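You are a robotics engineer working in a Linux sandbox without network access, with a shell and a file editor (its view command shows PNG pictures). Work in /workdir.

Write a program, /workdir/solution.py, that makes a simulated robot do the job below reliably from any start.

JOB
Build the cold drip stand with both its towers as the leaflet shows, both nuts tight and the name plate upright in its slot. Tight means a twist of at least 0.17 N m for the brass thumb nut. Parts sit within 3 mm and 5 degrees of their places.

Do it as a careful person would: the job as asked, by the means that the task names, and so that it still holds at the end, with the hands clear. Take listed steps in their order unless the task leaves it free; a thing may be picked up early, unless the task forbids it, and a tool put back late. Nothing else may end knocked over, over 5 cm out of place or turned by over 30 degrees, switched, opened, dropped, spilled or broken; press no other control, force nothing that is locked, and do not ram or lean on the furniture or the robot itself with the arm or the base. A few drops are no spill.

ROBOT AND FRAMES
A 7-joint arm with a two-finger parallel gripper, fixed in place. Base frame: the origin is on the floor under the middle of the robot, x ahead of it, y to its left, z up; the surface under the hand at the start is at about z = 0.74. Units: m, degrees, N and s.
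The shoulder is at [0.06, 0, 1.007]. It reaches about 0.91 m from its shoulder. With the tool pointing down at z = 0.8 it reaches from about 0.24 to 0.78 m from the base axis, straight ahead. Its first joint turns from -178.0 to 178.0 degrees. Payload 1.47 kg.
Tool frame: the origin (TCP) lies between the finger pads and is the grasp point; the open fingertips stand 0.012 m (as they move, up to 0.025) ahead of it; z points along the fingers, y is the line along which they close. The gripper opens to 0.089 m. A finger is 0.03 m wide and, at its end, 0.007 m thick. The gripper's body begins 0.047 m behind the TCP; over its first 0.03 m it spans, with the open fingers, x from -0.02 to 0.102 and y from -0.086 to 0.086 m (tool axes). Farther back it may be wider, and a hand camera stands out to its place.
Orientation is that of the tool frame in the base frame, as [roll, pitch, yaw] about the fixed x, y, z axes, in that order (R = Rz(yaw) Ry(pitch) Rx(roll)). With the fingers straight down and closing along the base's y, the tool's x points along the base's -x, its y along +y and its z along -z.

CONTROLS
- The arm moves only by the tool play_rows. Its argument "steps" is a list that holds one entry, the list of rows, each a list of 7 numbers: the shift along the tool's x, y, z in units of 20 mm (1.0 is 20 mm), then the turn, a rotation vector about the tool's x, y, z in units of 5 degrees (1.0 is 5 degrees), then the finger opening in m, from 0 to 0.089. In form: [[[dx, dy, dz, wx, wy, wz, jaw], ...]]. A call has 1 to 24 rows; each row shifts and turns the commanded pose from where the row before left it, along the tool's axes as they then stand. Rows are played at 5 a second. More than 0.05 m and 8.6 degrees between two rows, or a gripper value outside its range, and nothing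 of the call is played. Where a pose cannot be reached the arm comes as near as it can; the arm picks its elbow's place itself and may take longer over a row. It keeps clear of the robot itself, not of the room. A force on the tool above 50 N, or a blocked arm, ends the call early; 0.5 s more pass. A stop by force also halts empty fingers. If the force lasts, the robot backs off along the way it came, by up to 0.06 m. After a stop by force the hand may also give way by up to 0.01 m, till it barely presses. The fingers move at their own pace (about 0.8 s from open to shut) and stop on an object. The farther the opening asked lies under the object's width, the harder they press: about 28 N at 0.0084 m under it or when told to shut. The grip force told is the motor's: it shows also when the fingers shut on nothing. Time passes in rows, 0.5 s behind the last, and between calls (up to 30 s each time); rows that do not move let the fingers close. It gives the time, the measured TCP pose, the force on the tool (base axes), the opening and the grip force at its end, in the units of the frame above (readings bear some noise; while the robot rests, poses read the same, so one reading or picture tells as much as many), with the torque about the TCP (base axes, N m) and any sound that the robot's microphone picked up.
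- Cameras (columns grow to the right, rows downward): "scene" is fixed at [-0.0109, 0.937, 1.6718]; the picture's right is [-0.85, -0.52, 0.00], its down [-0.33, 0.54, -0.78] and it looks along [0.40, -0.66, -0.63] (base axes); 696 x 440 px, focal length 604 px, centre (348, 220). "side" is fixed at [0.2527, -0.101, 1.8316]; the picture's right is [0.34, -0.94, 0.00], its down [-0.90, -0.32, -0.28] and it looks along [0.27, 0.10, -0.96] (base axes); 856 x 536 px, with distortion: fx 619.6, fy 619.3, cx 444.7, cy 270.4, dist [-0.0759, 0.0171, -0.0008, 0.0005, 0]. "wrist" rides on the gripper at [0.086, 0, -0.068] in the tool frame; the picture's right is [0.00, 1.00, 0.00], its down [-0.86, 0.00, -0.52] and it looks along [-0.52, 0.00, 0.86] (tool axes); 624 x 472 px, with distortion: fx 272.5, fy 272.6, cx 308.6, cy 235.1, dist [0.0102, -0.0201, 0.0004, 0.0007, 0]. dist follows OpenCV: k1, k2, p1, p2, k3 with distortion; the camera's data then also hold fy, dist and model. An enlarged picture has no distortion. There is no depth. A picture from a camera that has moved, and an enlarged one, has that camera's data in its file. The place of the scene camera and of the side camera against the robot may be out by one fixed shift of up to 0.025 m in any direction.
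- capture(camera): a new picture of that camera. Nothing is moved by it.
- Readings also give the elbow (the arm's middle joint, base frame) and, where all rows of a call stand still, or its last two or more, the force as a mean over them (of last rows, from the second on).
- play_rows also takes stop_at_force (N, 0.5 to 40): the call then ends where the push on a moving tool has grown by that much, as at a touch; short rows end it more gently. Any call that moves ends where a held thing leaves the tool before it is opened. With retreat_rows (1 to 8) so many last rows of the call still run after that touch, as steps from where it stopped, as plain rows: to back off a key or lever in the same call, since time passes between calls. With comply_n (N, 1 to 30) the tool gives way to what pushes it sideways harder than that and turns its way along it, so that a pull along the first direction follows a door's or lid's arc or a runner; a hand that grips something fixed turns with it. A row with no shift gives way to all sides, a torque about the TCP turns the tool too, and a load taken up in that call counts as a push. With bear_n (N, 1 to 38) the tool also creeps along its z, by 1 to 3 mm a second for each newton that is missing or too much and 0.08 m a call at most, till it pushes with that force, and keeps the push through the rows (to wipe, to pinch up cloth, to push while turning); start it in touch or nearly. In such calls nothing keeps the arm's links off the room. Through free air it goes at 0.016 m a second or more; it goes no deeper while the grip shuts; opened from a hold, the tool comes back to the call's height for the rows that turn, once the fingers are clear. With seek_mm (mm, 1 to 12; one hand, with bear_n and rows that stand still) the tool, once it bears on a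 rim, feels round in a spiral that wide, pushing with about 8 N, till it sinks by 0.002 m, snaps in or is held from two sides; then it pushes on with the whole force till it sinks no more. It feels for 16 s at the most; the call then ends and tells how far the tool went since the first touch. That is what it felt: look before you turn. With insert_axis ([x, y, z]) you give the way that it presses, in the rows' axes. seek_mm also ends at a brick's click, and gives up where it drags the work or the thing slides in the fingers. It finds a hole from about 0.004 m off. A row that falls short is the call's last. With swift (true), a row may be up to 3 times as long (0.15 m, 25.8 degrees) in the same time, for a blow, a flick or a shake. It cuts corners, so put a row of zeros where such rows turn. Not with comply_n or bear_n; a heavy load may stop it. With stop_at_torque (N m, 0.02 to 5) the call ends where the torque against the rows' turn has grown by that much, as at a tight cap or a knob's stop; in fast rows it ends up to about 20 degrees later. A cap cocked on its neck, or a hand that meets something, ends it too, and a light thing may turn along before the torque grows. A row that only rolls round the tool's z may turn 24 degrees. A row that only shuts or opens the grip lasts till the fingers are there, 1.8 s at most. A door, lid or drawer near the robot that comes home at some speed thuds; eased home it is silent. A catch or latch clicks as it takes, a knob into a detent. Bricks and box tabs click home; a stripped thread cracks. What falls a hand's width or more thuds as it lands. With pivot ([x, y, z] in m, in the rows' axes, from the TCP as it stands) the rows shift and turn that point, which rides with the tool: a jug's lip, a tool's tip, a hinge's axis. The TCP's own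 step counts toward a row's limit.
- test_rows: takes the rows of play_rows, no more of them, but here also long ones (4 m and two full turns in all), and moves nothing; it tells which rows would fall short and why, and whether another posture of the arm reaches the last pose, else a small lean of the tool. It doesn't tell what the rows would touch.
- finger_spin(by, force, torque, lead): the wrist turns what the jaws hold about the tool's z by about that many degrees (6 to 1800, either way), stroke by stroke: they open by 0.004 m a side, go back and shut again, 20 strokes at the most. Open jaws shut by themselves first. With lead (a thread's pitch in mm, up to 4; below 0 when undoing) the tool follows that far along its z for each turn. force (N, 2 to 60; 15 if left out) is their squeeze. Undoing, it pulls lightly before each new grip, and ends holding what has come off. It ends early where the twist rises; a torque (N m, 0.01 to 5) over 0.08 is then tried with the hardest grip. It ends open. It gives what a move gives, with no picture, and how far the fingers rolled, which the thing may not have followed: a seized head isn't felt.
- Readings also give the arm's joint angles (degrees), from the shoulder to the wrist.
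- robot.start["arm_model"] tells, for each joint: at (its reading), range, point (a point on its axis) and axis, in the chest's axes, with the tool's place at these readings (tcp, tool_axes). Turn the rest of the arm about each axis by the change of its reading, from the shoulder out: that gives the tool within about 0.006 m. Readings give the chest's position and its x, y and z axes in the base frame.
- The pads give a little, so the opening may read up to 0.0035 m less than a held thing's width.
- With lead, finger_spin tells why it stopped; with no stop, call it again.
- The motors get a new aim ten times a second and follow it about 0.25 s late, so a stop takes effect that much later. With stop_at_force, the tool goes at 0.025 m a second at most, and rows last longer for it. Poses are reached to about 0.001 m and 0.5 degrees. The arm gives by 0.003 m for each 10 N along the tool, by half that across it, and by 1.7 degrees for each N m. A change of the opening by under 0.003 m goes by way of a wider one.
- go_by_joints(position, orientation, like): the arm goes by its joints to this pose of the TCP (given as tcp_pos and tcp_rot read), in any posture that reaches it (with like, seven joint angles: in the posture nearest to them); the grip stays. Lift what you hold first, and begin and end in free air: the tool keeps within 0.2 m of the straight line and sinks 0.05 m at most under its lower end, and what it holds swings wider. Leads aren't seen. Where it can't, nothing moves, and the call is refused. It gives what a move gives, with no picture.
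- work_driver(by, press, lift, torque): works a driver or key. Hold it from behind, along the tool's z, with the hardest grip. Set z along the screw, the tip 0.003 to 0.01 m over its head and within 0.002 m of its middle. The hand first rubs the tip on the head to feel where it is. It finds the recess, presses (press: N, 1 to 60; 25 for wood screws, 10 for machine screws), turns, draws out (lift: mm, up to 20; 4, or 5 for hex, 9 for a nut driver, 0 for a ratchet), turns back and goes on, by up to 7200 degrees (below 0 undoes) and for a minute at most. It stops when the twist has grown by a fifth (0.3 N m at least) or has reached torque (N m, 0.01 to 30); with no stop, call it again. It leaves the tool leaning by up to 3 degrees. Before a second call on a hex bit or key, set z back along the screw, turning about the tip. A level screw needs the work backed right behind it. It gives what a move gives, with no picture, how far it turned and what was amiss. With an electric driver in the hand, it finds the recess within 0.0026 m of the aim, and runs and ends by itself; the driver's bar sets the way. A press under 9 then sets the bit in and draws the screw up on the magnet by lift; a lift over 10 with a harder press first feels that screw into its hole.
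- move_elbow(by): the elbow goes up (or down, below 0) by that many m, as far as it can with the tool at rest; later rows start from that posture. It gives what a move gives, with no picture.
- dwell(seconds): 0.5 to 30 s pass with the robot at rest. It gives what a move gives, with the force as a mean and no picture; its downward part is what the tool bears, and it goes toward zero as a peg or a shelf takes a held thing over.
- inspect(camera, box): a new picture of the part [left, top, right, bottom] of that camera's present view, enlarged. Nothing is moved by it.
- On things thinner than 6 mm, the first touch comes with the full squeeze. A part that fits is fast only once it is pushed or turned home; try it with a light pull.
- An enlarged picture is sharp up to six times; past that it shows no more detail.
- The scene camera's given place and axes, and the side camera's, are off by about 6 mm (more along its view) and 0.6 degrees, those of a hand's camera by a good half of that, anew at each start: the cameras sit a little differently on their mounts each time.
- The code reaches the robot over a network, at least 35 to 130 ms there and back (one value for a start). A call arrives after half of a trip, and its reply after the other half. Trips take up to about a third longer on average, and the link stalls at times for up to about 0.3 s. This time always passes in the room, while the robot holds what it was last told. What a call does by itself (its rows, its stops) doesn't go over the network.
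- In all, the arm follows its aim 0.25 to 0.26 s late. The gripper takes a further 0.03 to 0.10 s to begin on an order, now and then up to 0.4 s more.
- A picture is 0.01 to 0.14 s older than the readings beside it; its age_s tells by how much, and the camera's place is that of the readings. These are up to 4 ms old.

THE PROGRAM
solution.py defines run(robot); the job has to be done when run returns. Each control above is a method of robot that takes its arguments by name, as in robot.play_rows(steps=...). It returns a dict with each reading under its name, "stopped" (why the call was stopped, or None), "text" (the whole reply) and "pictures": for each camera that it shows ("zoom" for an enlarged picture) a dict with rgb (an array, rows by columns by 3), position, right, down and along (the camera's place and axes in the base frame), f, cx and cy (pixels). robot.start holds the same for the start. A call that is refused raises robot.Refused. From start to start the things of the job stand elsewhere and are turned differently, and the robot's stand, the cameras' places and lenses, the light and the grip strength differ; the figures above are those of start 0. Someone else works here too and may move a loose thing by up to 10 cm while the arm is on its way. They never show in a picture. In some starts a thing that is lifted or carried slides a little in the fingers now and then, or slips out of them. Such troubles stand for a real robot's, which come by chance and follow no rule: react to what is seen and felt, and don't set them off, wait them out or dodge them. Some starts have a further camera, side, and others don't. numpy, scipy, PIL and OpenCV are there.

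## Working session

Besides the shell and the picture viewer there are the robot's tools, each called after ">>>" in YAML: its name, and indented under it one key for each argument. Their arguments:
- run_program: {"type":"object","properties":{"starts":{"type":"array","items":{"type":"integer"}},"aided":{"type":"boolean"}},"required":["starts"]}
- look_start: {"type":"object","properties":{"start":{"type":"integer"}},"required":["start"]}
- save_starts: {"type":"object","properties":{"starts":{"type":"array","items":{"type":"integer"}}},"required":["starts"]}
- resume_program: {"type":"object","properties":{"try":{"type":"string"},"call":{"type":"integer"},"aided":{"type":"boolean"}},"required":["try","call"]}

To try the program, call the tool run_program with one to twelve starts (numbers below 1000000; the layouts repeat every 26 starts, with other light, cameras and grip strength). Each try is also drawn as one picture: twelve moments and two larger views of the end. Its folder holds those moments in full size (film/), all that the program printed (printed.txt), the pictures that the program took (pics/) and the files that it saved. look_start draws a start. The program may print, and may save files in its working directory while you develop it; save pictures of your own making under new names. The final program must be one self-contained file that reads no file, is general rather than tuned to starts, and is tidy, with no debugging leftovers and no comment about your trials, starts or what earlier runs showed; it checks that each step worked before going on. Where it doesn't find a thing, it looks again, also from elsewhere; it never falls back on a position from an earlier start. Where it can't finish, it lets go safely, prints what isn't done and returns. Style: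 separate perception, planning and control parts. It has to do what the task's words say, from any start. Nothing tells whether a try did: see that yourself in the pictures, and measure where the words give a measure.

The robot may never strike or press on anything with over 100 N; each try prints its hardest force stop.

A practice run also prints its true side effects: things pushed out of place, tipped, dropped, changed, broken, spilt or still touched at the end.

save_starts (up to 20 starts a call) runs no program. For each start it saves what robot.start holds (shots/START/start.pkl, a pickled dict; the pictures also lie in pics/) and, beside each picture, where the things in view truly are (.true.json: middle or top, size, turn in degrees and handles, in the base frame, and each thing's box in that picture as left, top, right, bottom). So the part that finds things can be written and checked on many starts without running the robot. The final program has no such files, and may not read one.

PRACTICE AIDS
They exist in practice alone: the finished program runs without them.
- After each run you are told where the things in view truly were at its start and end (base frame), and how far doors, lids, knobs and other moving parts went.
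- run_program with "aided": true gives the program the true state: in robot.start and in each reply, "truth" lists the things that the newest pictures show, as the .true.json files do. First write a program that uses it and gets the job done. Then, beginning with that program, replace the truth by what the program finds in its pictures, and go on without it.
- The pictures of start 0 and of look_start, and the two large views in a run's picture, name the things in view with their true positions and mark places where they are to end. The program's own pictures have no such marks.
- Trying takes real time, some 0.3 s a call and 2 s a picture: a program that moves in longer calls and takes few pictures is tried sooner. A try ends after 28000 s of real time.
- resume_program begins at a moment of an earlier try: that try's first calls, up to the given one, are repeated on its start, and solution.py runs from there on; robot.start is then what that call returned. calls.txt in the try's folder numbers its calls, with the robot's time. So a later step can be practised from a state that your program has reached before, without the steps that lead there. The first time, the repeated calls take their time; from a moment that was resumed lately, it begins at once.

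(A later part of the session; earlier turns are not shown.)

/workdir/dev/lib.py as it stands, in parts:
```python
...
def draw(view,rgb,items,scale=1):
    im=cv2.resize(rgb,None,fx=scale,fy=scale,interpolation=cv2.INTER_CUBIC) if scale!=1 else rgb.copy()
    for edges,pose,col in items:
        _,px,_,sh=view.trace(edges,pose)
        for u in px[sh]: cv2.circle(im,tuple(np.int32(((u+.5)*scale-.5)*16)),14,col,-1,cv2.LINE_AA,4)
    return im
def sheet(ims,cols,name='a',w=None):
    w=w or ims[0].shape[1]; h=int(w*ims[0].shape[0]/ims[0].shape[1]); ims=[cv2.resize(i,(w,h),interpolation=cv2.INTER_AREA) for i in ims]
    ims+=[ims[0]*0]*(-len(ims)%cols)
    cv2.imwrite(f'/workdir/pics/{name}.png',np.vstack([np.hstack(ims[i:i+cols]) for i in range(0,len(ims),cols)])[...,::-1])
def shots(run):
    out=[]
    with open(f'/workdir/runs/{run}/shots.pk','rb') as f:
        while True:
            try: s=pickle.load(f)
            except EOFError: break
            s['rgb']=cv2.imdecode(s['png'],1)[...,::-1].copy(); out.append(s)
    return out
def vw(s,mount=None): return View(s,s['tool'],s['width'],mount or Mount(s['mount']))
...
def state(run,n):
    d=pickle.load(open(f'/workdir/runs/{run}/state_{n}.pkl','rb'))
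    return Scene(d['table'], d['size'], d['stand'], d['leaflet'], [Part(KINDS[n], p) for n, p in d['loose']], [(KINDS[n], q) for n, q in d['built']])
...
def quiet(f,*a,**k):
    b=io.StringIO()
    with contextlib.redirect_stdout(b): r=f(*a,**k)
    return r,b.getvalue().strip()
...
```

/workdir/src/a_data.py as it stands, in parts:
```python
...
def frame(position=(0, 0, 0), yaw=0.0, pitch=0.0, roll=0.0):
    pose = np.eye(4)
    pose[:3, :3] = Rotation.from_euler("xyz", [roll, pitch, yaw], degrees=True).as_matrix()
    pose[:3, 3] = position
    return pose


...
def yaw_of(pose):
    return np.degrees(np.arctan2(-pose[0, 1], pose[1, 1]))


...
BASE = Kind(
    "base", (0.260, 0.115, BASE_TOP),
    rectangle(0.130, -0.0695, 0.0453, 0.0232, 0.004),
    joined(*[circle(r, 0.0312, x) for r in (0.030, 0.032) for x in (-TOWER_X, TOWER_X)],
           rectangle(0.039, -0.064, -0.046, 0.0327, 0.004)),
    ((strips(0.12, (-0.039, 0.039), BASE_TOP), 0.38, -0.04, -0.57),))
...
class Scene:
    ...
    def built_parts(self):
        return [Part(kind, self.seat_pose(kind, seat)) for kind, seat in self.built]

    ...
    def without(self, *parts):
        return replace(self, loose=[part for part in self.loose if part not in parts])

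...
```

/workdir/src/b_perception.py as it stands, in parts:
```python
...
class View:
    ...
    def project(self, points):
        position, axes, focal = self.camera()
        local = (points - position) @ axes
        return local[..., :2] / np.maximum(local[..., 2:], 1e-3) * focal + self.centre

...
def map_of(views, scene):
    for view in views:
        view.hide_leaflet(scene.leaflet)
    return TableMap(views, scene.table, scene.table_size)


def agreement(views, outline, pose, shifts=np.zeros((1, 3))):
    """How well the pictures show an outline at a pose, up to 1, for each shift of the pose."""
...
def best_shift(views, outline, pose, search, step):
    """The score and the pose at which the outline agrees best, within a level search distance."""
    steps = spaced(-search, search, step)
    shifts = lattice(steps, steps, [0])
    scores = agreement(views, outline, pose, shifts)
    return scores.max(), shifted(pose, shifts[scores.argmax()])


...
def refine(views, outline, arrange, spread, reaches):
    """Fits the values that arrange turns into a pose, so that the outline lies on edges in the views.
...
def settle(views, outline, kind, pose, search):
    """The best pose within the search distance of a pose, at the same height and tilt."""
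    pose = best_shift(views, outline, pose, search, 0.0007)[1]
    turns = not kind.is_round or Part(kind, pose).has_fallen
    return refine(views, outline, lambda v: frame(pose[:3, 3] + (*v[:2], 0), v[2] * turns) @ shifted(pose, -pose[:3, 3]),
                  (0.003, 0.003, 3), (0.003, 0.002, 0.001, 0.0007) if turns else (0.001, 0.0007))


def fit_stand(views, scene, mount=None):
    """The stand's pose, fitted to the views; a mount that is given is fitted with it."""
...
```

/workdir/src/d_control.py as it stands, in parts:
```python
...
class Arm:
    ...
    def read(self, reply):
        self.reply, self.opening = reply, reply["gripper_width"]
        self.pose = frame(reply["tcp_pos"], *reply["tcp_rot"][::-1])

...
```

```bash
cd /workdir; cat dev/lib.py; echo ------; cat dev/hooks.py; echo ------; cat dev/x10.py; echo -----; cat build.py; ls runs | tr '\n' ' '; nproc; free -g
```

```text
import glob,pickle,json,time,sys
exec(''.join(open(f).read() for f in sorted(glob.glob('/workdir/src/[a-e]_*.py'))))
np.set_printoptions(suppress=True,precision=2,linewidth=190)
def mkview(s,mount):
    r=s['tcp_rot']; return View(s,frame(s['tcp_pos'],r[2],r[1],r[0]),s.get('width',.089),mount)
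NAMES=dict(carafe=CARAFE,column=COLUMN,glass=GLASS,basket=BASKET,disc=DISC,valve=VALVE,tank=TANK,lid=LID)
def truth(st): return [(NAMES[t['name'].split()[-1]],frame((*t['centre'][:2],.74))) for t in json.load(open(f'/workdir/shots/{st%26}/pics/000_side.true.json'))['things']]
def start(st): return pickle.load(open(f'/workdir/shots/{st}/start.pkl','rb'))
def draw(view,rgb,items,scale=1):
    im=cv2.resize(rgb,None,fx=scale,fy=scale,interpolation=cv2.INTER_CUBIC) if scale!=1 else rgb.copy()
    for edges,pose,col in items:
        _,px,_,sh=view.trace(edges,pose)
        for u in px[sh]: cv2.circle(im,tuple(np.int32(((u+.5)*scale-.5)*16)),14,col,-1,cv2.LINE_AA,4)
    return im
def sheet(ims,cols,name='a',w=None):
    w=w or ims[0].shape[1]; h=int(w*ims[0].shape[0]/ims[0].shape[1]); ims=[cv2.resize(i,(w,h),interpolation=cv2.INTER_AREA) for i in ims]
    ims+=[ims[0]*0]*(-len(ims)%cols)
    cv2.imwrite(f'/workdir/pics/{name}.png',np.vstack([np.hstack(ims[i:i+cols]) for i in range(0,len(ims),cols)])[...,::-1])
def shots(run):
    out=[]
    with open(f'/workdir/runs/{run}/shots.pk','rb') as f:
        while True:
            try: s=pickle.load(f)
            except EOFError: break
            s['rgb']=cv2.imdecode(s['png'],1)[...,::-1].copy(); out.append(s)
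    return out
def vw(s,mount=None): return View(s,s['tool'],s['width'],mount or Mount(s['mount']))
KINDS={k.name:k for k in LEAFLET_ORDER}
def state(run,n):
    d=pickle.load(open(f'/workdir/runs/{run}/state_{n}.pkl','rb'))
    return Scene(d['table'], d['size'], d['stand'], d['leaflet'], [Part(KINDS[n], p) for n, p in d['loose']], [(KINDS[n], q) for n, q in d['built']])
FIX={'015_start1':[-1.87,2.7,1.48,-3.08,5.49,7.14,-2.02],'015_start3':[1.07,1.39,1.97,3.04,0.05,-0.7,-0.12],'015_start4':[1.42,0.1,-1.58,0.27,0.17,0.18,-1.03],'015_start5':[0.89,3.27,4.95,-0.06,-0.55,-1.06,-0.06],'015_start6':[-0.9,0.97,4.65,4.71,1.01,1.79,0.53],'015_start7':[2.83,-2.68,-4.19,-1.37,0.22,2.98,0.45]}
import io,contextlib
def quiet(f,*a,**k):
    b=io.StringIO()
    with contextlib.redirect_stdout(b): r=f(*a,**k)
    return r,b.getvalue().strip()
def plan_view(sc,tools=(),name=None,scale=800):
    T=np.linalg.inv(sc.table); im=np.full((int(.8*scale),int(1.35*scale),3),255,np.uint8)
    px=lambda p:np.int32((carried(T,p)[...,:2]*(1,-1)+(.675,.4))*scale)
    h=np.array(sc.table_size)/2; cv2.polylines(im,[px(carried(sc.table,[(-h[0],-h[1],0),(h[0],-h[1],0),(h[0],h[1],0),(-h[0],h[1],0)]))],True,(0,120,0))
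    for p in sc.known():
        cv2.polylines(im,[cv2.convexHull(px(p.points))],True,(0,0,0)); cv2.putText(im,p.kind.name.split()[-1][:6],tuple(px(p.middle)-(15,0)),0,.35,(0,0,200))
    cv2.polylines(im,[cv2.convexHull(px(carried(sc.leaflet,LEAFLET_SURFACE)))],True,(150,150,150))
    for tool,o in tools:
        for b in list(finger_boxes(o))+list(PALM_BOXES):
            for pts in np.split(corners([b]),2): cv2.polylines(im,[cv2.convexHull(px(carried(tool,pts)))],True,(255,0,0))
    if name: cv2.imwrite(f'/workdir/pics/{name}.png',im[...,::-1])
    return im
def pv(s):
    v=View.__new__(View); v.tool=s['tool']; v.mount=Mount(s['mount']); v.axes=np.stack([s['right'],s['down'],s['along']],1); v.focal=s['f']; v.centre=np.array([s['cx'],s['cy']]); return v
def crops(run,p,n=3,half=.07,lo=0,hi=None):
    S=shots(run); c=[]
    for i,s in list(enumerate(S))[lo:hi]:
        v=pv(s); u=v.project(np.array(p)); h,w=s['rgb'].shape[:2]; sc=v.focal/np.linalg.norm(v.camera()[0]-p)
        if 30<u[0]<w-30 and 30<u[1]<h*.8: c.append((sc+i*.5,i,u,sc))
    out=[]
    for _,i,u,sc in sorted(c,key=lambda x:-x[0])[:n]:
        im=cv2.resize(cv2.getRectSubPix(S[i]['rgb'],(int(2*half*sc),)*2,tuple(map(float,u))),(300,300),interpolation=cv2.INTER_CUBIC); cv2.putText(im,'%s #%d'%(run[9:],i),(4,16),0,.5,(255,255,0)); out.append(im)
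    return out+[np.zeros((300,300,3),np.uint8)]*(n-len(out))
def last_truth(run,name):
    for s in shots(run)[::-1]:
        t=[(x['centre'],x['tilt']) for x in s['truth'] or [] if name in x['name']]
        if len(t)==2: return t
def near(run,line,n=3):
    L=open(f'/workdir/runs/{run}/printed.txt').read().split('\n')[:line]
    return [int(l.split()[1]) for l in L if l.strip().startswith('shot')][-n:]
def faces(run,P,lo,hi,n=2,top=.033):
    c=[]
    for i,s in list(enumerate(shots(run)))[lo:hi]:
        v=pv(s); e=carried(np.linalg.inv(P),v.camera()[0]); g=np.sign(e[1])
        px=v.project(carried(P,[(g*.042,g*.005,-.004),(-g*.042,g*.005,-.004),(g*.042,g*.005,.037),(-g*.042,g*.005,.037)]))
        h,w=s['rgb'].shape[:2]
        if (px>0).all() and (px<(w,h*.85)).all(): c.append((abs(e[1])/np.linalg.norm(e)**2*s['f'],i,s,px))
    out=[]
    for q,i,s,px in sorted(c,key=lambda x:-x[0])[:n]:
        im=cv2.warpPerspective(s['rgb'],cv2.getPerspectiveTransform(px.astype(np.float32),np.float32([(0,195),(400,195),(0,0),(400,0)])),(400,195),flags=cv2.INTER_CUBIC)
        cv2.putText(im,'%s #%d'%(run,i),(4,14),0,.45,(255,0,0)); out.append(im)
    return out+[np.zeros((195,400,3),np.uint8)]*(n-len(out))
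------

import pickle, time, sys
np.set_printoptions(suppress=True, precision=2, linewidth=200)
DEV_CALLS, DEV_STATE, DEV_SKIP = [0], None, True
def dev_shot(arm, picture):
    DEV_CALLS[0] += 1
    d = dict({k: v for k, v in picture.items() if k != 'rgb'}, tool=arm.pose, width=arm.opening, t=arm.reply['t'], mount=arm.mount.error.copy(),
             tag=sys._getframe(2).f_code.co_name, kind=arm.hand.kind and arm.hand.kind.name, hold=arm.hand.hold, truth=arm.reply.get('truth'),
             png=cv2.imencode('.png', picture['rgb'][..., ::-1])[1])
    with open('shots.pk', 'ab') as f: pickle.dump(d, f)
    print('   shot', DEV_CALLS[0] - 1)
def dev_move(arm, batch, options):
    r = arm.reply
    print('   %-11s t%.0f n%d' % (sys._getframe(2).f_code.co_name, r['t'], len(batch)), (arm.pose[:3, 3] * 1000).round(1), 'err', ((arm.pose[:3, 3] - batch[-1][:3, 3]) * 1000).round(1),
          'F', r['ft_force'], 'w %.1f/%.0f' % (r['gripper_width'] * 1000, r['grip_force']), 'J3 %.0f J7 %.0f' % (r['joint angles'][2], r['joint angles'][6]), (r['stopped'] or '')[:70], r.get('sound') or '')
def dev_save(job, name):
    s = job.scene
    pickle.dump(dict(table=s.table, size=s.table_size, stand=s.stand, leaflet=s.leaflet, loose=[(p.kind.name, p.pose) for p in s.loose], built=[(k.name, q) for k, q in s.built], off=job.off_centre,
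                     mount=job.arm.mount.error, aim=job.arm.aim.pose, jaw=job.arm.jaw, t=job.arm.reply['t'], tool=job.arm.pose, hand=(job.arm.hand.opening, job.arm.hand.kind and job.arm.hand.kind.name, job.arm.hand.hold)),
                open('state_%s.pkl' % name, 'wb'))
DEV_MISHAPS = []
def dev_mishap(job, step, mishap):
    DEV_MISHAPS.append(step); dev_save(job, 'm%d' % len(DEV_MISHAPS))
    print('!! mishap m%d t %.1f' % (len(DEV_MISHAPS), job.arm.reply['t']))
    if str(mishap).startswith('no ') or DEV_MISHAPS.count(step) > 3 or len(DEV_MISHAPS) > 7: raise mishap
def _wrap():
    install, stock, clear, init = Job.install, Job.take_stock, Job.clear_the_way, Job.__init__
    def _install(job, kind, seat):
        n = len(job.scene.built)
        print('== step', n, kind.name, 't', job.arm.reply['t'], 'cpu %.0f' % time.process_time()); dev_save(job, '%d%s' % (n, 'r' * sum(step == (kind, seat) for step in DEV_MISHAPS)))
        install(job, kind, seat)
    def _init(job, robot):
        if DEV_STATE is None: return init(job, robot)
        d = pickle.loads(DEV_STATE); K = {k.name: k for k in LEAFLET_ORDER}; K[None] = None
        job.arm = Arm(robot); job.off_centre = d.get('off', {})
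        job.scene = Scene(d['table'], d['size'], d['stand'], d['leaflet'], [Part(K[n], p) for n, p in d['loose']], [(K[n], q) for n, q in d['built']])
        o, k, h = d.get('hand', (d['jaw'], None, None))
        job.arm.mount.error = d['mount']; job.arm.aim = Aim(d['aim']); job.arm.jaw = d['jaw']; job.arm.hand = Hand(o, K[k], h)
        job.skip = DEV_RESUME
    def _stock(job):
        if getattr(job, 'skip', None) == 'step': return
        if getattr(job, 'skip', None) == 'mishap': job.skip = None; job.empty_hand()
        stock(job)
    def _clear(job):
        if getattr(job, 'skip', None) == 'step': job.skip = None; return
        clear(job)
    Job.install, Job.take_stock, Job.clear_the_way, Job.__init__ = _install, _stock, _clear, _init
_wrap()
------

# stress test: parts are let go at random moments early in the carry
def dev_mishap(job, step, mishap):
    DEV_MISHAPS.append(step); dev_save(job, 'm%d' % len(DEV_MISHAPS))
    print('!! mishap m%d t %.1f' % (len(DEV_MISHAPS), job.arm.reply['t']))
    if str(mishap).startswith('no ') or DEV_MISHAPS.count(step) > 4 or len(DEV_MISHAPS) > 16: raise mishap
RNG = []
_take, _play = Job.take, Arm.play
def _take2(job, part, grasp):
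    if not RNG: RNG.append(np.random.default_rng(int(abs(job.arm.mount.error[0]) * 1e9)))
    on_stand = part.is_on_stand
    _take(job, part, grasp)
    job.arm.drop_in = int(RNG[0].integers(3, 19)) if RNG[0].random() < 0.27 and not on_stand and len(DEV_MISHAPS) < 10 else None
def _play2(arm, poses, **options):
    k = getattr(arm, 'drop_in', None)
    if k is None or arm.hand.kind is None or options:
        arm.drop_in = None
        return _play(arm, poses, **options)
    if k >= len(poses):
        arm.drop_in = max(1, k - len(poses) - 2)
        return _play(arm, poses)
    arm.drop_in = None
    batch = poses[:k + 2]
    rows = [np.r_[(np.linalg.inv(a) @ b)[:3, 3] / 0.02, turn_between(a, b) / 5, arm.jaw if i < k - 1 else min(WIDEST, arm.opening + 0.004)].tolist()
            for i, (a, b) in enumerate(zip([arm.aim.pose] + batch, batch))]
    held = Part(arm.hand.kind, batch[k] @ arm.hand.hold)
    arm.read(arm.robot.play_rows(steps=[rows])); arm.aim = Aim(arm.pose)
    print('DROP', held.kind.name, (held.middle * 1000).round(), 'height %.0f' % ((held.bottom - TABLE_Z) * 1000), 't %.0f' % arm.reply['t'], arm.reply.get('sound') or '')
    _play(arm, [arm.aim.pose] * 3)
    return False
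Job.take, Arm.play = _take2, _play2
-----
"""build.py | build.py dev [state=FILE] [extra=FILE] [spin=1]"""
import sys,glob,re
text=''.join(open(f).read() for f in sorted(glob.glob('/workdir/src/[a-e]_*.py')))
opt=dict(a.split('=') for a in sys.argv[2:])
if len(sys.argv)>1 and sys.argv[1]=='dev':
    text+=open('/workdir/dev/hooks.py').read()
    if 'state' in opt:
        text+='DEV_STATE = %r\nDEV_RESUME = %r\n'%(open(opt['state'],'rb').read(),'mishap' if 'state_m' in opt['state'] else 'step')
    if 'spin' in opt: text+='DEV_SKIP = False\n'
    if 'extra' in opt: text+=open(opt['extra']).read()
else:
    text=''.join(l for l in text.splitlines(True) if not l.rstrip().endswith('# DEV'))
compile(text,'solution.py','exec')
open('/workdir/solution.py','w').write(text)
003_start0 004_start17 005_start0 006_start0 007_start0 008_start0 008_start1 008_start2 008_start3 008_start4 008_start5 010_start0 011_start0 012_start0 013_start0 013_start1 013_start2 014_start13 014_start2 015_start1 015_start3 015_start4 015_start5 015_start6 015_start7 016_start7 017_start10 017_start11 017_start12 017_start14 017_start15 017_start5 017_start8 017_start9 018_start9 019_start9 020_start11 020_start8 020_start9 021_start10 021_start11 021_start15 021_start5 021_start8 021_start9 022_start16 022_start18 022_start19 022_start20 022_start21 022_start22 022_start23 022_start24 022_start25 022_start35 022_start36 022_start41 023_start12 023_start16 023_start20 023_start23 023_start24 023_start41 024_start104 024_start105 024_start106 024_start107 024_start108 024_start109 024_start110 024_start111 024_start112 024_start113 024_start114 024_start119 025_start12 025_start13 025_start14 025_start16 025_start17 025_start18 025_start19 025_start20 025_start21 025_start22 025_start23 025_start25 2
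               total        used        free      shared  buff/cache   available
Mem:               3           0           3           0           0           3
Swap:              0           0           0
```

```bash
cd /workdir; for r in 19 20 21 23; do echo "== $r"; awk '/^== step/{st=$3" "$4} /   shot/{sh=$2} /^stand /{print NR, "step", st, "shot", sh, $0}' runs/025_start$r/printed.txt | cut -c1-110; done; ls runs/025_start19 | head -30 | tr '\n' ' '
```

```text
== 19
27 step  shot 10 stand [492.95 379.77] -44.95290020280446 mount [-1.17  0.34 -1.45 -1.31  5.87 -3.7  -0.59]
232 step 5 shelf shot 39 stand [492.92 379.74] -44.94112117301213 mount [-1.17  0.34 -1.45 -1.31  5.87 -3.7  -
356 step 7 thumb shot 61 stand [491.47 378.44] -44.945482655569386 mount [-1.17  0.34 -1.45 -1.31  5.87 -3.7  
546 step 12 spreader shot 92 stand [491.3  378.44] -45.013139932472995 mount [-1.17  0.34 -1.45 -1.31  5.87 -3
== 20
33 step  shot 10 stand [457.25 344.13] -44.92674890068427 mount [ 0.75  0.76  2.61  9.01 -4.12 -2.82 -2.4 ]
135 step 1 carafe shot 26 stand [457.18 344.12] -44.99321633016312 mount [ 0.75  0.76  2.61  9.01 -4.12 -2.82 
312 step 5 shelf shot 54 stand [456.42 343.56] -44.390572176711174 mount [ 0.75  0.76  2.61  9.01 -4.12 -2.82 
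411 step 7 thumb shot 73 stand [455.64 342.84] -44.733528641519406 mount [ 0.75  0.76  2.61  9.01 -4.12 -2.82 
507 step 8 brew shot 92 stand [455.45 342.43] -45.06241471942658 mount [ 0.75  0.76  2.61  9.01 -4.12 -2.82 -2
605 step 9 brew shot 113 stand [455.74 342.69] -44.871695225017696 mount [ 0.75  0.76  2.61  9.01 -4.12 -2.82 
669 step 9 brew shot 130 stand [455.43 342.45] -45.18905448743148 mount [ 0.75  0.76  2.61  9.01 -4.12 -2.82 -
735 step 9 brew shot 147 stand [455.48 342.36] -45.10068701203339 mount [ 0.75  0.76  2.61  9.01 -4.12 -2.82 -
801 step 9 brew shot 164 stand [455.55 342.38] -45.17673799022984 mount [ 0.75  0.76  2.61  9.01 -4.12 -2.82 -
== 21
27 step  shot 10 stand [386.77 415.21] -45.017823410163224 mount [ 2.7   3.5  -2.47 -2.45  2.26  0.03 -1.05]
104 step 0 name shot 23 stand [386.84 415.23] -44.98863248604535 mount [ 2.98  2.86 -2.33 -3.86  1.81 -0.52 -2
179 step 0 name shot 38 stand [386.83 415.22] -45.00521471144982 mount [ 2.71  3.17 -2.28 -2.73  2.12 -0.21 -1
254 step 0 name shot 53 stand [386.77 415.15] -45.00789289054637 mount [ 2.82  3.12 -2.46 -3.13  1.98 -0.49 -0
330 step 0 name shot 68 stand [386.85 415.26] -44.985943261076784 mount [ 2.75  3.27 -2.31 -2.45  2.3  -0.67 -
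441 step 1 carafe shot 87 stand [386.75 415.17] -44.96167991537675 mount [ 2.75  3.27 -2.31 -2.45  2.3  -0.67 
515 step 1 carafe shot 102 stand [386.79 415.16] -44.99255954583622 mount [ 2.75  3.27 -2.31 -2.45  2.3  -0.67
677 step 5 shelf shot 129 stand [386.92 415.2 ] -45.00360214281845 mount [ 2.75  3.27 -2.31 -2.45  2.3  -0.67 
770 step 6 thumb shot 147 stand [385.34 414.  ] -45.014647201014874 mount [ 2.75  3.27 -2.31 -2.45  2.3  -0.67
878 step 8 brew shot 168 stand [385.4  414.11] -44.931651360255415 mount [ 2.75  3.27 -2.31 -2.45  2.3  -0.67 
1065 step 8 brew shot 223 stand [385.31 413.93] -44.95939413131122 mount [ 2.75  3.27 -2.31 -2.45  2.3  -0.67 
== 23
27 step  shot 10 stand [422.44 379.69] -44.990780047594804 mount [ 1.1  -0.81 -4.82  3.09  0.07 -1.89 -0.07]
147 step 2 carafe shot 29 stand [422.36 379.66] -44.98625668015878 mount [ 1.1  -0.81 -4.82  3.09  0.07 -1.89 
236 step 3 column shot 47 stand [422.45 379.77] -44.99394994744946 mount [ 1.1  -0.81 -4.82  3.09  0.07 -1.89 
354 step 4 column shot 69 stand [422.43 379.65] -45.01759784510718 mount [ 1.1  -0.81 -4.82  3.09  0.07 -1.89 
471 step 5 shelf shot 91 stand [422.5  379.61] -45.03522838945708 mount [ 1.1  -0.81 -4.82  3.09  0.07 -1.89 -
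538 step 5 shelf shot 106 stand [422.46 379.74] -45.02185140413856 mount [ 1.1  -0.81 -4.82  3.09  0.07 -1.89 
629 step 6 thumb shot 124 stand [421.05 378.23] -44.99283001083687 mount [ 1.1  -0.81 -4.82  3.09  0.07 -1.89 
712 step 7 thumb shot 142 stand [420.95 378.04] -44.96258306559647 mount [ 1.1  -0.81 -4.82  3.09  0.07 -1.89 
777 step 7 thumb shot 157 stand [420.78 378.27] -44.97151297213756 mount [ 1.1  -0.81 -4.82  3.09  0.07 -1.89 
902 step 9 brew shot 178 stand [420.97 377.93] -45.24165465018592 mount [ 1.1  -0.81 -4.82  3.09  0.07 -1.89 -
1039 step 11 filter shot 203 stand [420.85 377.85] -45.14681446760806 mount [ 1.1  -0.81 -4.82  3.09  0.07 -1.
1111 step 11 filter shot 221 stand [420.78 377.85] -45.14385684279203 mount [ 1.1  -0.81 -4.82  3.09  0.07 -1.
calls.txt film film.png pics printed.txt shots.pk solution.py state_0.pkl state_1.pkl state_10.pkl state_11.pkl state_12.pkl state_12r.pkl state_13.pkl state_14.pkl state_15.pkl state_16.pkl state_17.pkl state_18.pkl state_19.pkl state_2.pkl state_3.pkl state_4.pkl state_5.pkl state_5r.pkl state_6.pkl state_7.pkl state_7r.pkl state_8.pkl state_9.pkl 
```

```bash
cd /workdir; cat > dev/p30.py <<'EOF'
exec(open('/workdir/dev/lib.py').read())
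S=shots('025_start21'); sc0=state('025_start21','5'); sc=state('025_start21','6r')
ims=[]
for i in (145,146,147):
    v=vw(S[i]); w=v.without(sc.built_parts())
    im=draw(w,S[i]['rgb'],[(BASE.outline,sc0.stand,(255,0,0)),(BASE.outline,sc.stand,(0,0,255))],2)
    u=v.project(sc.stand[:3,3])*2
    ims.append(cv2.getRectSubPix(im,(900,800),tuple(map(float,u))))
    print(i,S[i]['rgb'].shape,[round(float(agreement([w],BASE.outline,p)[0]),2) for p in (sc0.stand,sc.stand)])
sheet(ims,2)
EOF
python3 dev/p30.py
```

```text
145 (471, 624, 3) [0.28, 0.09]
146 (471, 624, 3) [0.95, 0.8]
147 (471, 624, 3) [0.29, 0.16]
```

View /workdir/pics/a.png

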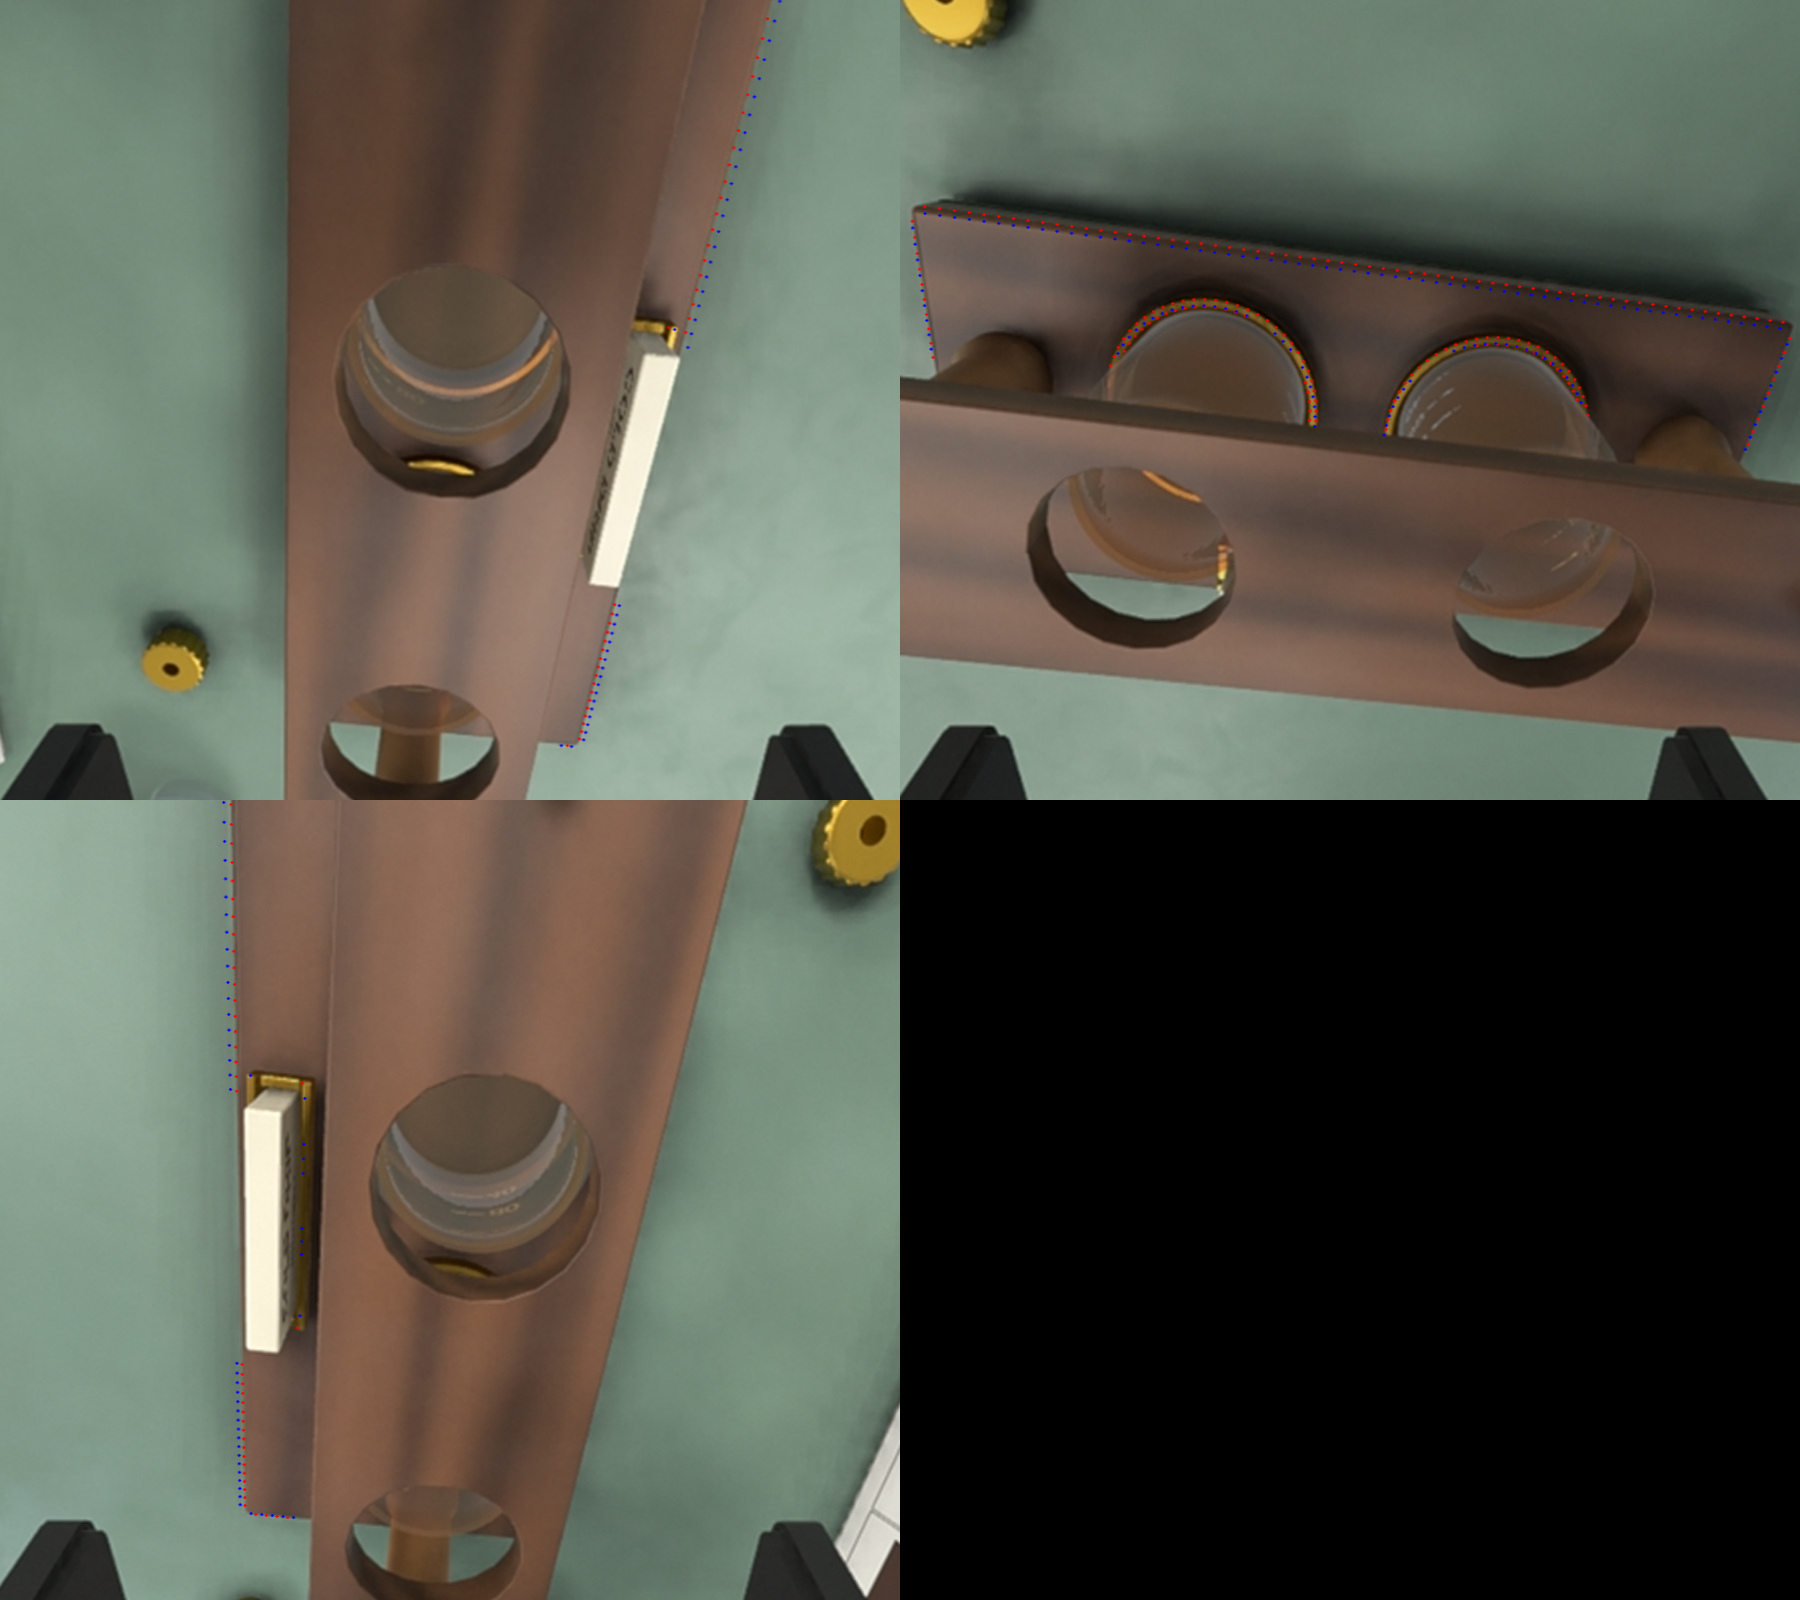

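```bash
cd /workdir; cat > dev/p31.py <<'EOF'
exec(open('/workdir/dev/lib.py').read())
import re,os
def refits(run):
    out=[];sh=0;m=0
    for l in open(f'/workdir/runs/{run}/printed.txt'):
        if l.startswith('   shot'): sh=int(l.split()[1])
        if l.startswith('!! mishap'): m=l.split()[2]
        if l.startswith('stand ') and m: out.append((m,sh))
    return out
for run in sys.argv[1:]:
    S=shots(run); 
    if not os.path.exists(f'/workdir/runs/{run}/state_1.pkl'): continue
    ref=state(run,'1').stand
    for m,sh in refits(run):
        sc=state(run,m)
        if not sc.built: continue
        V=[vw(s) for s in S[sh-10:sh+1]]
        tm=map_of(V[:8],sc)
        st,_=quiet(find_stand,tm,sc)
        if st is None: print(run,m,'none'); continue
        sc.stand=st
        W=[v.without(sc.built_parts()) for v in V]
        old=fit_stand(V,replace(sc,stand=fit_stand(V[:8],sc)))
        new=settle(W,BASE.outline,BASE,st,0.003)
        n2=refine(W,BASE.outline,lambda v: best_shift(W,BASE.outline,st,.003,.0005)[1]@frame((*v[:2],0),v[2]),(.003,.003,3),(.0015,.001,.0007)) if 0 else None
        p0=best_shift(W,BASE.outline,st,.003,.0005)[1]
        n2=refine(W,BASE.outline,lambda v: p0@frame((*v[:2],0),v[2]),(.003,.003,3),(.0012,.001,.0007,.0007))
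        f=lambda p:'%s %.2f s%.2f'%(((np.linalg.inv(ref)@p)[:2,3]*1000).round(1),yaw_of(p)-yaw_of(ref),agreement(W,BASE.outline,p)[0])
        print(run,m,len(sc.built),'| ref s%.2f'%agreement(W,BASE.outline,ref)[0],'| find',f(st),'| old',f(old),'| settle',f(new),'| short',f(n2),flush=True)
EOF
(python3 dev/p31.py 025_start19 025_start20 025_start21 025_start12 025_start14 025_start16 > /tmp/a.txt &  python3 dev/p31.py 025_start23 025_start17 025_start18 025_start22 025_start25 > /tmp/b.txt; wait); cat /tmp/a.txt /tmp/b.txt | awk '$3>=5' | cut -c10-
```

```text
19 m1 5 | ref s0.91 | find [-0.2 -0.3] -0.06 s0.91 | old [ 0. -0.] 0.01 s0.91 | settle [ 0. -0.] 0.02 s0.91 | short [ 0. -0.] 0.01 s0.91
19 m2 7 | ref s0.91 | find [-0.2 -2.2] -0.02 s0.84 | old [-0.1 -2. ] 0.01 s0.85 | settle [-0.   0.1] 0.02 s0.91 | short [-0.   0.1] 0.01 s0.91
19 m3 12 | ref s0.90 | find [-0.2 -2.2] -0.03 s0.83 | old [-0.2 -2.1] -0.06 s0.84 | settle [-0.3  0.1] 0.01 s0.90 | short [-0.3  0. ] 0.01 s0.90
20 m2 5 | ref s0.63 | find [-0.1 -2.1] -0.14 s0.56 | old [-0.2 -1. ] 0.54 s0.57 | settle [-0.1  0.3] -0.10 s0.64 | short [-0.1  0.3] -0.09 s0.64
20 m3 7 | ref s0.91 | find [-0.3 -2.3] -0.03 s0.84 | old [-0.2 -2. ] 0.19 s0.85 | settle [-0.3 -0.2] 0.06 s0.91 | short [-0.2 -0.1] 0.05 s0.91
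20 m4 8 | ref s0.90 | find [-0.1 -2.6] -0.15 s0.84 | old [-0.1 -2.5] -0.14 s0.85 | settle [-0.1 -0.4] -0.12 s0.92 | short [-0.1 -0.4] -0.12 s0.92
20 m5 9 | ref s0.90 | find [-0.  -2.6] -0.16 s0.85 | old [-0.1 -2.1] 0.06 s0.88 | settle [-0.1 -0.4] -0.13 s0.91 | short [-0.1 -0.4] -0.13 s0.91
20 m6 9 | ref s0.90 | find [-0.2 -2.7] -0.20 s0.83 | old [-0.1 -2.5] -0.26 s0.86 | settle [-0.1 -0.4] -0.15 s0.91 | short [-0.1 -0.4] -0.15 s0.91
20 m7 9 | ref s0.89 | find [ 0.  -2.7] -0.23 s0.84 | old [-0.  -2.5] -0.17 s0.86 | settle [-0.  -0.5] -0.12 s0.91 | short [-0.  -0.5] -0.12 s0.91
20 m8 9 | ref s0.89 | find [ 0.1 -2.6] -0.20 s0.85 | old [ 0.  -2.4] -0.25 s0.86 | settle [ 0.1 -0.4] -0.12 s0.91 | short [ 0.1 -0.4] -0.12 s0.91
21 m7 5 | ref s0.94 | find [-0.1 -0.4] 0.26 s0.93 | old [ 0.1 -0. ] -0.02 s0.94 | settle [0.1 0. ] -0.02 s0.94 | short [ 0.1 -0. ] -0.01 s0.94
21 m8 6 | ref s0.91 | find [-0.3 -2.1] -0.04 s0.85 | old [-0.2 -2. ] -0.03 s0.85 | settle [-0.1 -0. ] 0.02 s0.91 | short [-0.1 -0. ] 0.02 s0.91
21 m9 8 | ref s0.85 | find [-0.1 -2. ] 0.04 s0.82 | old [-0.2 -1.8] 0.05 s0.83 | settle [-0.2 -0.1] 0.12 s0.86 | short [-0.2 -0.1] 0.08 s0.85
21 m10 8 | ref s0.86 | find [-0.2 -2.1] 0.01 s0.84 | old [-0.1 -2. ] 0.03 s0.84 | settle [-0.1 -0.2] 0.07 s0.86 | short [-0.1 -0.1] 0.07 s0.86
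12 m5 6 | ref s0.91 | find [ 0.1 -1.6] -0.15 s0.86 | old [0.  0.2] 0.02 s0.91 | settle [0.  0.2] 0.01 s0.91 | short [0.  0.2] 0.01 s0.91
12 m6 6 | ref s0.90 | find [-0.2 -1.7] -0.21 s0.86 | old [-0.2  0.1] 0.02 s0.90 | settle [-0.1  0.2] 0.01 s0.90 | short [-0.2  0.2] 0.00 s0.90
12 m7 6 | ref s0.91 | find [-0.1 -1.6] -0.12 s0.85 | old [-0.2  0.1] 0.00 s0.91 | settle [-0.2  0.1] 0.01 s0.91 | short [-0.2  0.1] 0.00 s0.91
12 m8 8 | ref s0.91 | find [-0.  -1.8] -0.20 s0.84 | old [-0.1  0. ] -0.04 s0.91 | settle [-0.1  0.1] -0.05 s0.91 | short [-0.1  0.1] -0.05 s0.91
12 m9 8 | ref s0.91 | find [-0.1 -1.7] -0.23 s0.86 | old [-0.1  0. ] -0.03 s0.91 | settle [-0.1  0. ] -0.04 s0.91 | short [-0.1  0. ] -0.04 s0.91
12 m10 8 | ref s0.91 | find [ 0.  -1.8] -0.24 s0.85 | old [0.1 0. ] -0.05 s0.91 | settle [0.1 0.1] -0.05 s0.91 | short [0.1 0.1] -0.06 s0.91
14 m4 7 | ref s0.91 | find [-0.5 -1.3] -0.08 s0.88 | old [-0.1  0. ] 0.10 s0.92 | settle [-0.1  0. ] 0.11 s0.92 | short [-0.1  0. ] 0.10 s0.92
14 m5 7 | ref s0.91 | find [-0.3 -1.3] -0.14 s0.86 | old [-0.4  0. ] 0.06 s0.92 | settle [-0.3 -0. ] 0.05 s0.92 | short [-0.3  0. ] 0.05 s0.92
14 m6 7 | ref s0.91 | find [-1.1 -1.2] -0.21 s0.86 | old [-0.2  0. ] 0.07 s0.92 | settle [-0.1  0. ] 0.06 s0.91 | short [-0.1  0. ] 0.07 s0.91
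14 m7 7 | ref s0.91 | find [-0.9 -1.2] -0.20 s0.89 | old [-0.2  0. ] 0.10 s0.91 | settle [-0.2  0. ] 0.10 s0.91 | short [-0.2  0. ] 0.10 s0.91
16 m1 7 | ref s0.91 | find [-0.7 -1.5] -0.06 s0.85 | old [-0.1 -0.1] 0.08 s0.91 | settle [-0.1  0. ] 0.02 s0.91 | short [-0.1  0. ] 0.02 s0.91
23 m4 5 | ref s0.94 | find [-0.1 -1.1] 0.02 s0.90 | old [ 0.1 -0. ] -0.04 s0.94 | settle [ 0.1 -0. ] -0.04 s0.94 | short [ 0.1 -0. ] -0.04 s0.94
23 m5 5 | ref s0.94 | find [ 0.  -0.2] -0.01 s0.94 | old [-0.  0.] -0.03 s0.94 | settle [-0.  0.] -0.03 s0.94 | short [-0.  0.] -0.03 s0.94
23 m6 6 | ref s0.91 | find [ 0.1 -2.3] -0.05 s0.83 | old [ 0. -2.] -0.00 s0.84 | settle [0.  0.1] -0.02 s0.91 | short [0.  0.1] -0.02 s0.91
23 m7 7 | ref s0.91 | find [ 0.3 -2.4] -0.08 s0.82 | old [ 0.1 -2.2] 0.03 s0.83 | settle [0.1 0. ] 0.00 s0.91 | short [0.1 0. ] 0.00 s0.91
23 m8 7 | ref s0.91 | find [-0.1 -2.3] -0.04 s0.84 | old [-0.2 -2.2] 0.02 s0.84 | settle [-0.2 -0.1] -0.00 s0.92 | short [-0.2 -0.1] 0.01 s0.92
23 m9 9 | ref s0.91 | find [ 0.3 -2.5] -0.20 s0.85 | old [ 0.2 -2.3] -0.25 s0.86 | settle [ 0.1 -0.2] -0.14 s0.91 | short [ 0.1 -0.2] -0.14 s0.91
23 m10 11 | ref s0.90 | find [ 0.3 -2.5] -0.21 s0.85 | old [ 0.2 -2.4] -0.16 s0.85 | settle [ 0.1 -0.3] -0.12 s0.91 | short [ 0.1 -0.3] -0.11 s0.91
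23 m11 11 | ref s0.91 | find [ 0.1 -2.6] -0.11 s0.83 | old [ 0.1 -2.5] -0.15 s0.83 | settle [ 0.2 -0.2] -0.12 s0.91 | short [ 0.2 -0.2] -0.12 s0.91
18 m3 7 | ref s0.91 | find [-0.1 -1.4] 0.04 s0.86 | old [-0.2 -0.1] 0.04 s0.91 | settle [-0.2 -0.1] 0.04 s0.91 | short [-0.2 -0.1] 0.03 s0.91
18 m4 9 | ref s0.90 | find [-0.8 -1.4] -0.01 s0.88 | old [-0.1 -0.2] 0.11 s0.91 | settle [-0.1 -0.2] 0.13 s0.91 | short [-0.1 -0.2] 0.11 s0.91
18 m5 12 | ref s0.91 | find [-0.1 -1.4] -0.01 s0.88 | old [-0.1 -0. ] 0.13 s0.91 | settle [-0.1  0. ] 0.10 s0.91 | short [-0.1  0. ] 0.09 s0.91
18 m6 12 | ref s0.90 | find [-0.1 -1.3] 0.04 s0.88 | old [-0.1 -0.2] 0.15 s0.91 | settle [-0.1 -0.2] 0.15 s0.91 | short [-0.1 -0.2] 0.15 s0.91
18 m7 14 | ref s0.91 | find [-0.2 -1.2] -0.06 s0.89 | old [-0.2 -0.1] 0.13 s0.91 | settle [-0.2 -0.1] 0.12 s0.91 | short [-0.2 -0.1] 0.13 s0.91
18 m8 15 | ref s0.90 | find [-0.1 -1.4] 0.00 s0.88 | old [-0.2 -0.1] 0.08 s0.90 | settle [-0.2 -0.1] 0.10 s0.90 | short [-0.2 -0.1] 0.10 s0.90
18 m9 15 | ref s0.90 | find [-0.1 -1.4] -0.01 s0.88 | old [-0.2  0. ] 0.09 s0.91 | settle [-0.2  0.1] 0.07 s0.90 | short [-0.2  0.1] 0.07 s0.90
18 m10 16 | ref s0.89 | find [-0.  -1.4] -0.04 s0.89 | old [-0.1 -0.2] 0.16 s0.90 | settle [-0.1 -0.2] 0.16 s0.90 | short [-0.1 -0.6] 0.27 s0.89
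18 m11 17 | ref s0.90 | find [-0.  -1.2] 0.05 s0.89 | old [-0.1 -0.2] 0.09 s0.90 | settle [-0.1 -0.2] 0.09 s0.90 | short [-0.1 -0.2] 0.10 s0.90
18 m12 17 | ref s0.89 | find [ 0.  -1.6] -0.04 s0.89 | old [-0.1 -0.6] 0.35 s0.89 | settle [-0.1 -0.6] 0.34 s0.89 | short [-0.1 -1. ] 0.20 s0.88
22 m6 8 | ref s0.91 | find [-0.4 -0.6] -0.10 s0.90 | old [-0.1  0. ] 0.01 s0.91 | settle [-0.1  0. ] 0.01 s0.91 | short [-0.1  0. ] 0.01 s0.91
22 m7 9 | ref s0.91 | find [-0.2 -0.9] -0.27 s0.89 | old [-0.1  0.1] 0.03 s0.91 | settle [-0.1  0.1] 0.03 s0.91 | short [-0.1  0.1] 0.03 s0.91
25 m6 8 | ref s0.90 | find [-0.4 -1.5] 0.06 s0.84 | old [-0.2 -0.1] 0.06 s0.90 | settle [-0.3 -0.1] 0.04 s0.90 | short [-0.3 -0.1] 0.04 s0.90
25 m7 8 | ref s0.89 | find [-0.4 -1.3] 0.05 s0.83 | old [-0.2  0.1] 0.03 s0.90 | settle [-0.2  0.1] 0.03 s0.90 | short [-0.2  0.1] 0.03 s0.90
25 m8 9 | ref s0.91 | find [-0.4 -0.5] 0.14 s0.89 | old [-0.2  0. ] 0.05 s0.91 | settle [-0.3 -0. ] 0.06 s0.91 | short [-0.2  0. ] 0.06 s0.91
25 m9 14 | ref s0.89 | find [-0.3 -1.5] -0.00 s0.85 | old [-0.2 -0.1] 0.10 s0.89 | settle [-0.2 -0.1] 0.09 s0.89 | short [-0.2 -0.1] 0.08 s0.89
25 m10 17 | ref s0.90 | find [-0.4 -1.4] -0.01 s0.86 | old [-0.3 -0.2] 0.11 s0.90 | settle [-0.3 -0.2] 0.09 s0.90 | short [-0.3 -0.2] 0.09 s0.90
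25 m11 17 | ref s0.90 | find [-0.4 -0.9] -0.18 s0.89 | old [-0.3 -0.2] 0.12 s0.90 | settle [-0.3 -0.2] 0.12 s0.90 | short [-0.2 -0.2] 0.12 s0.90
```

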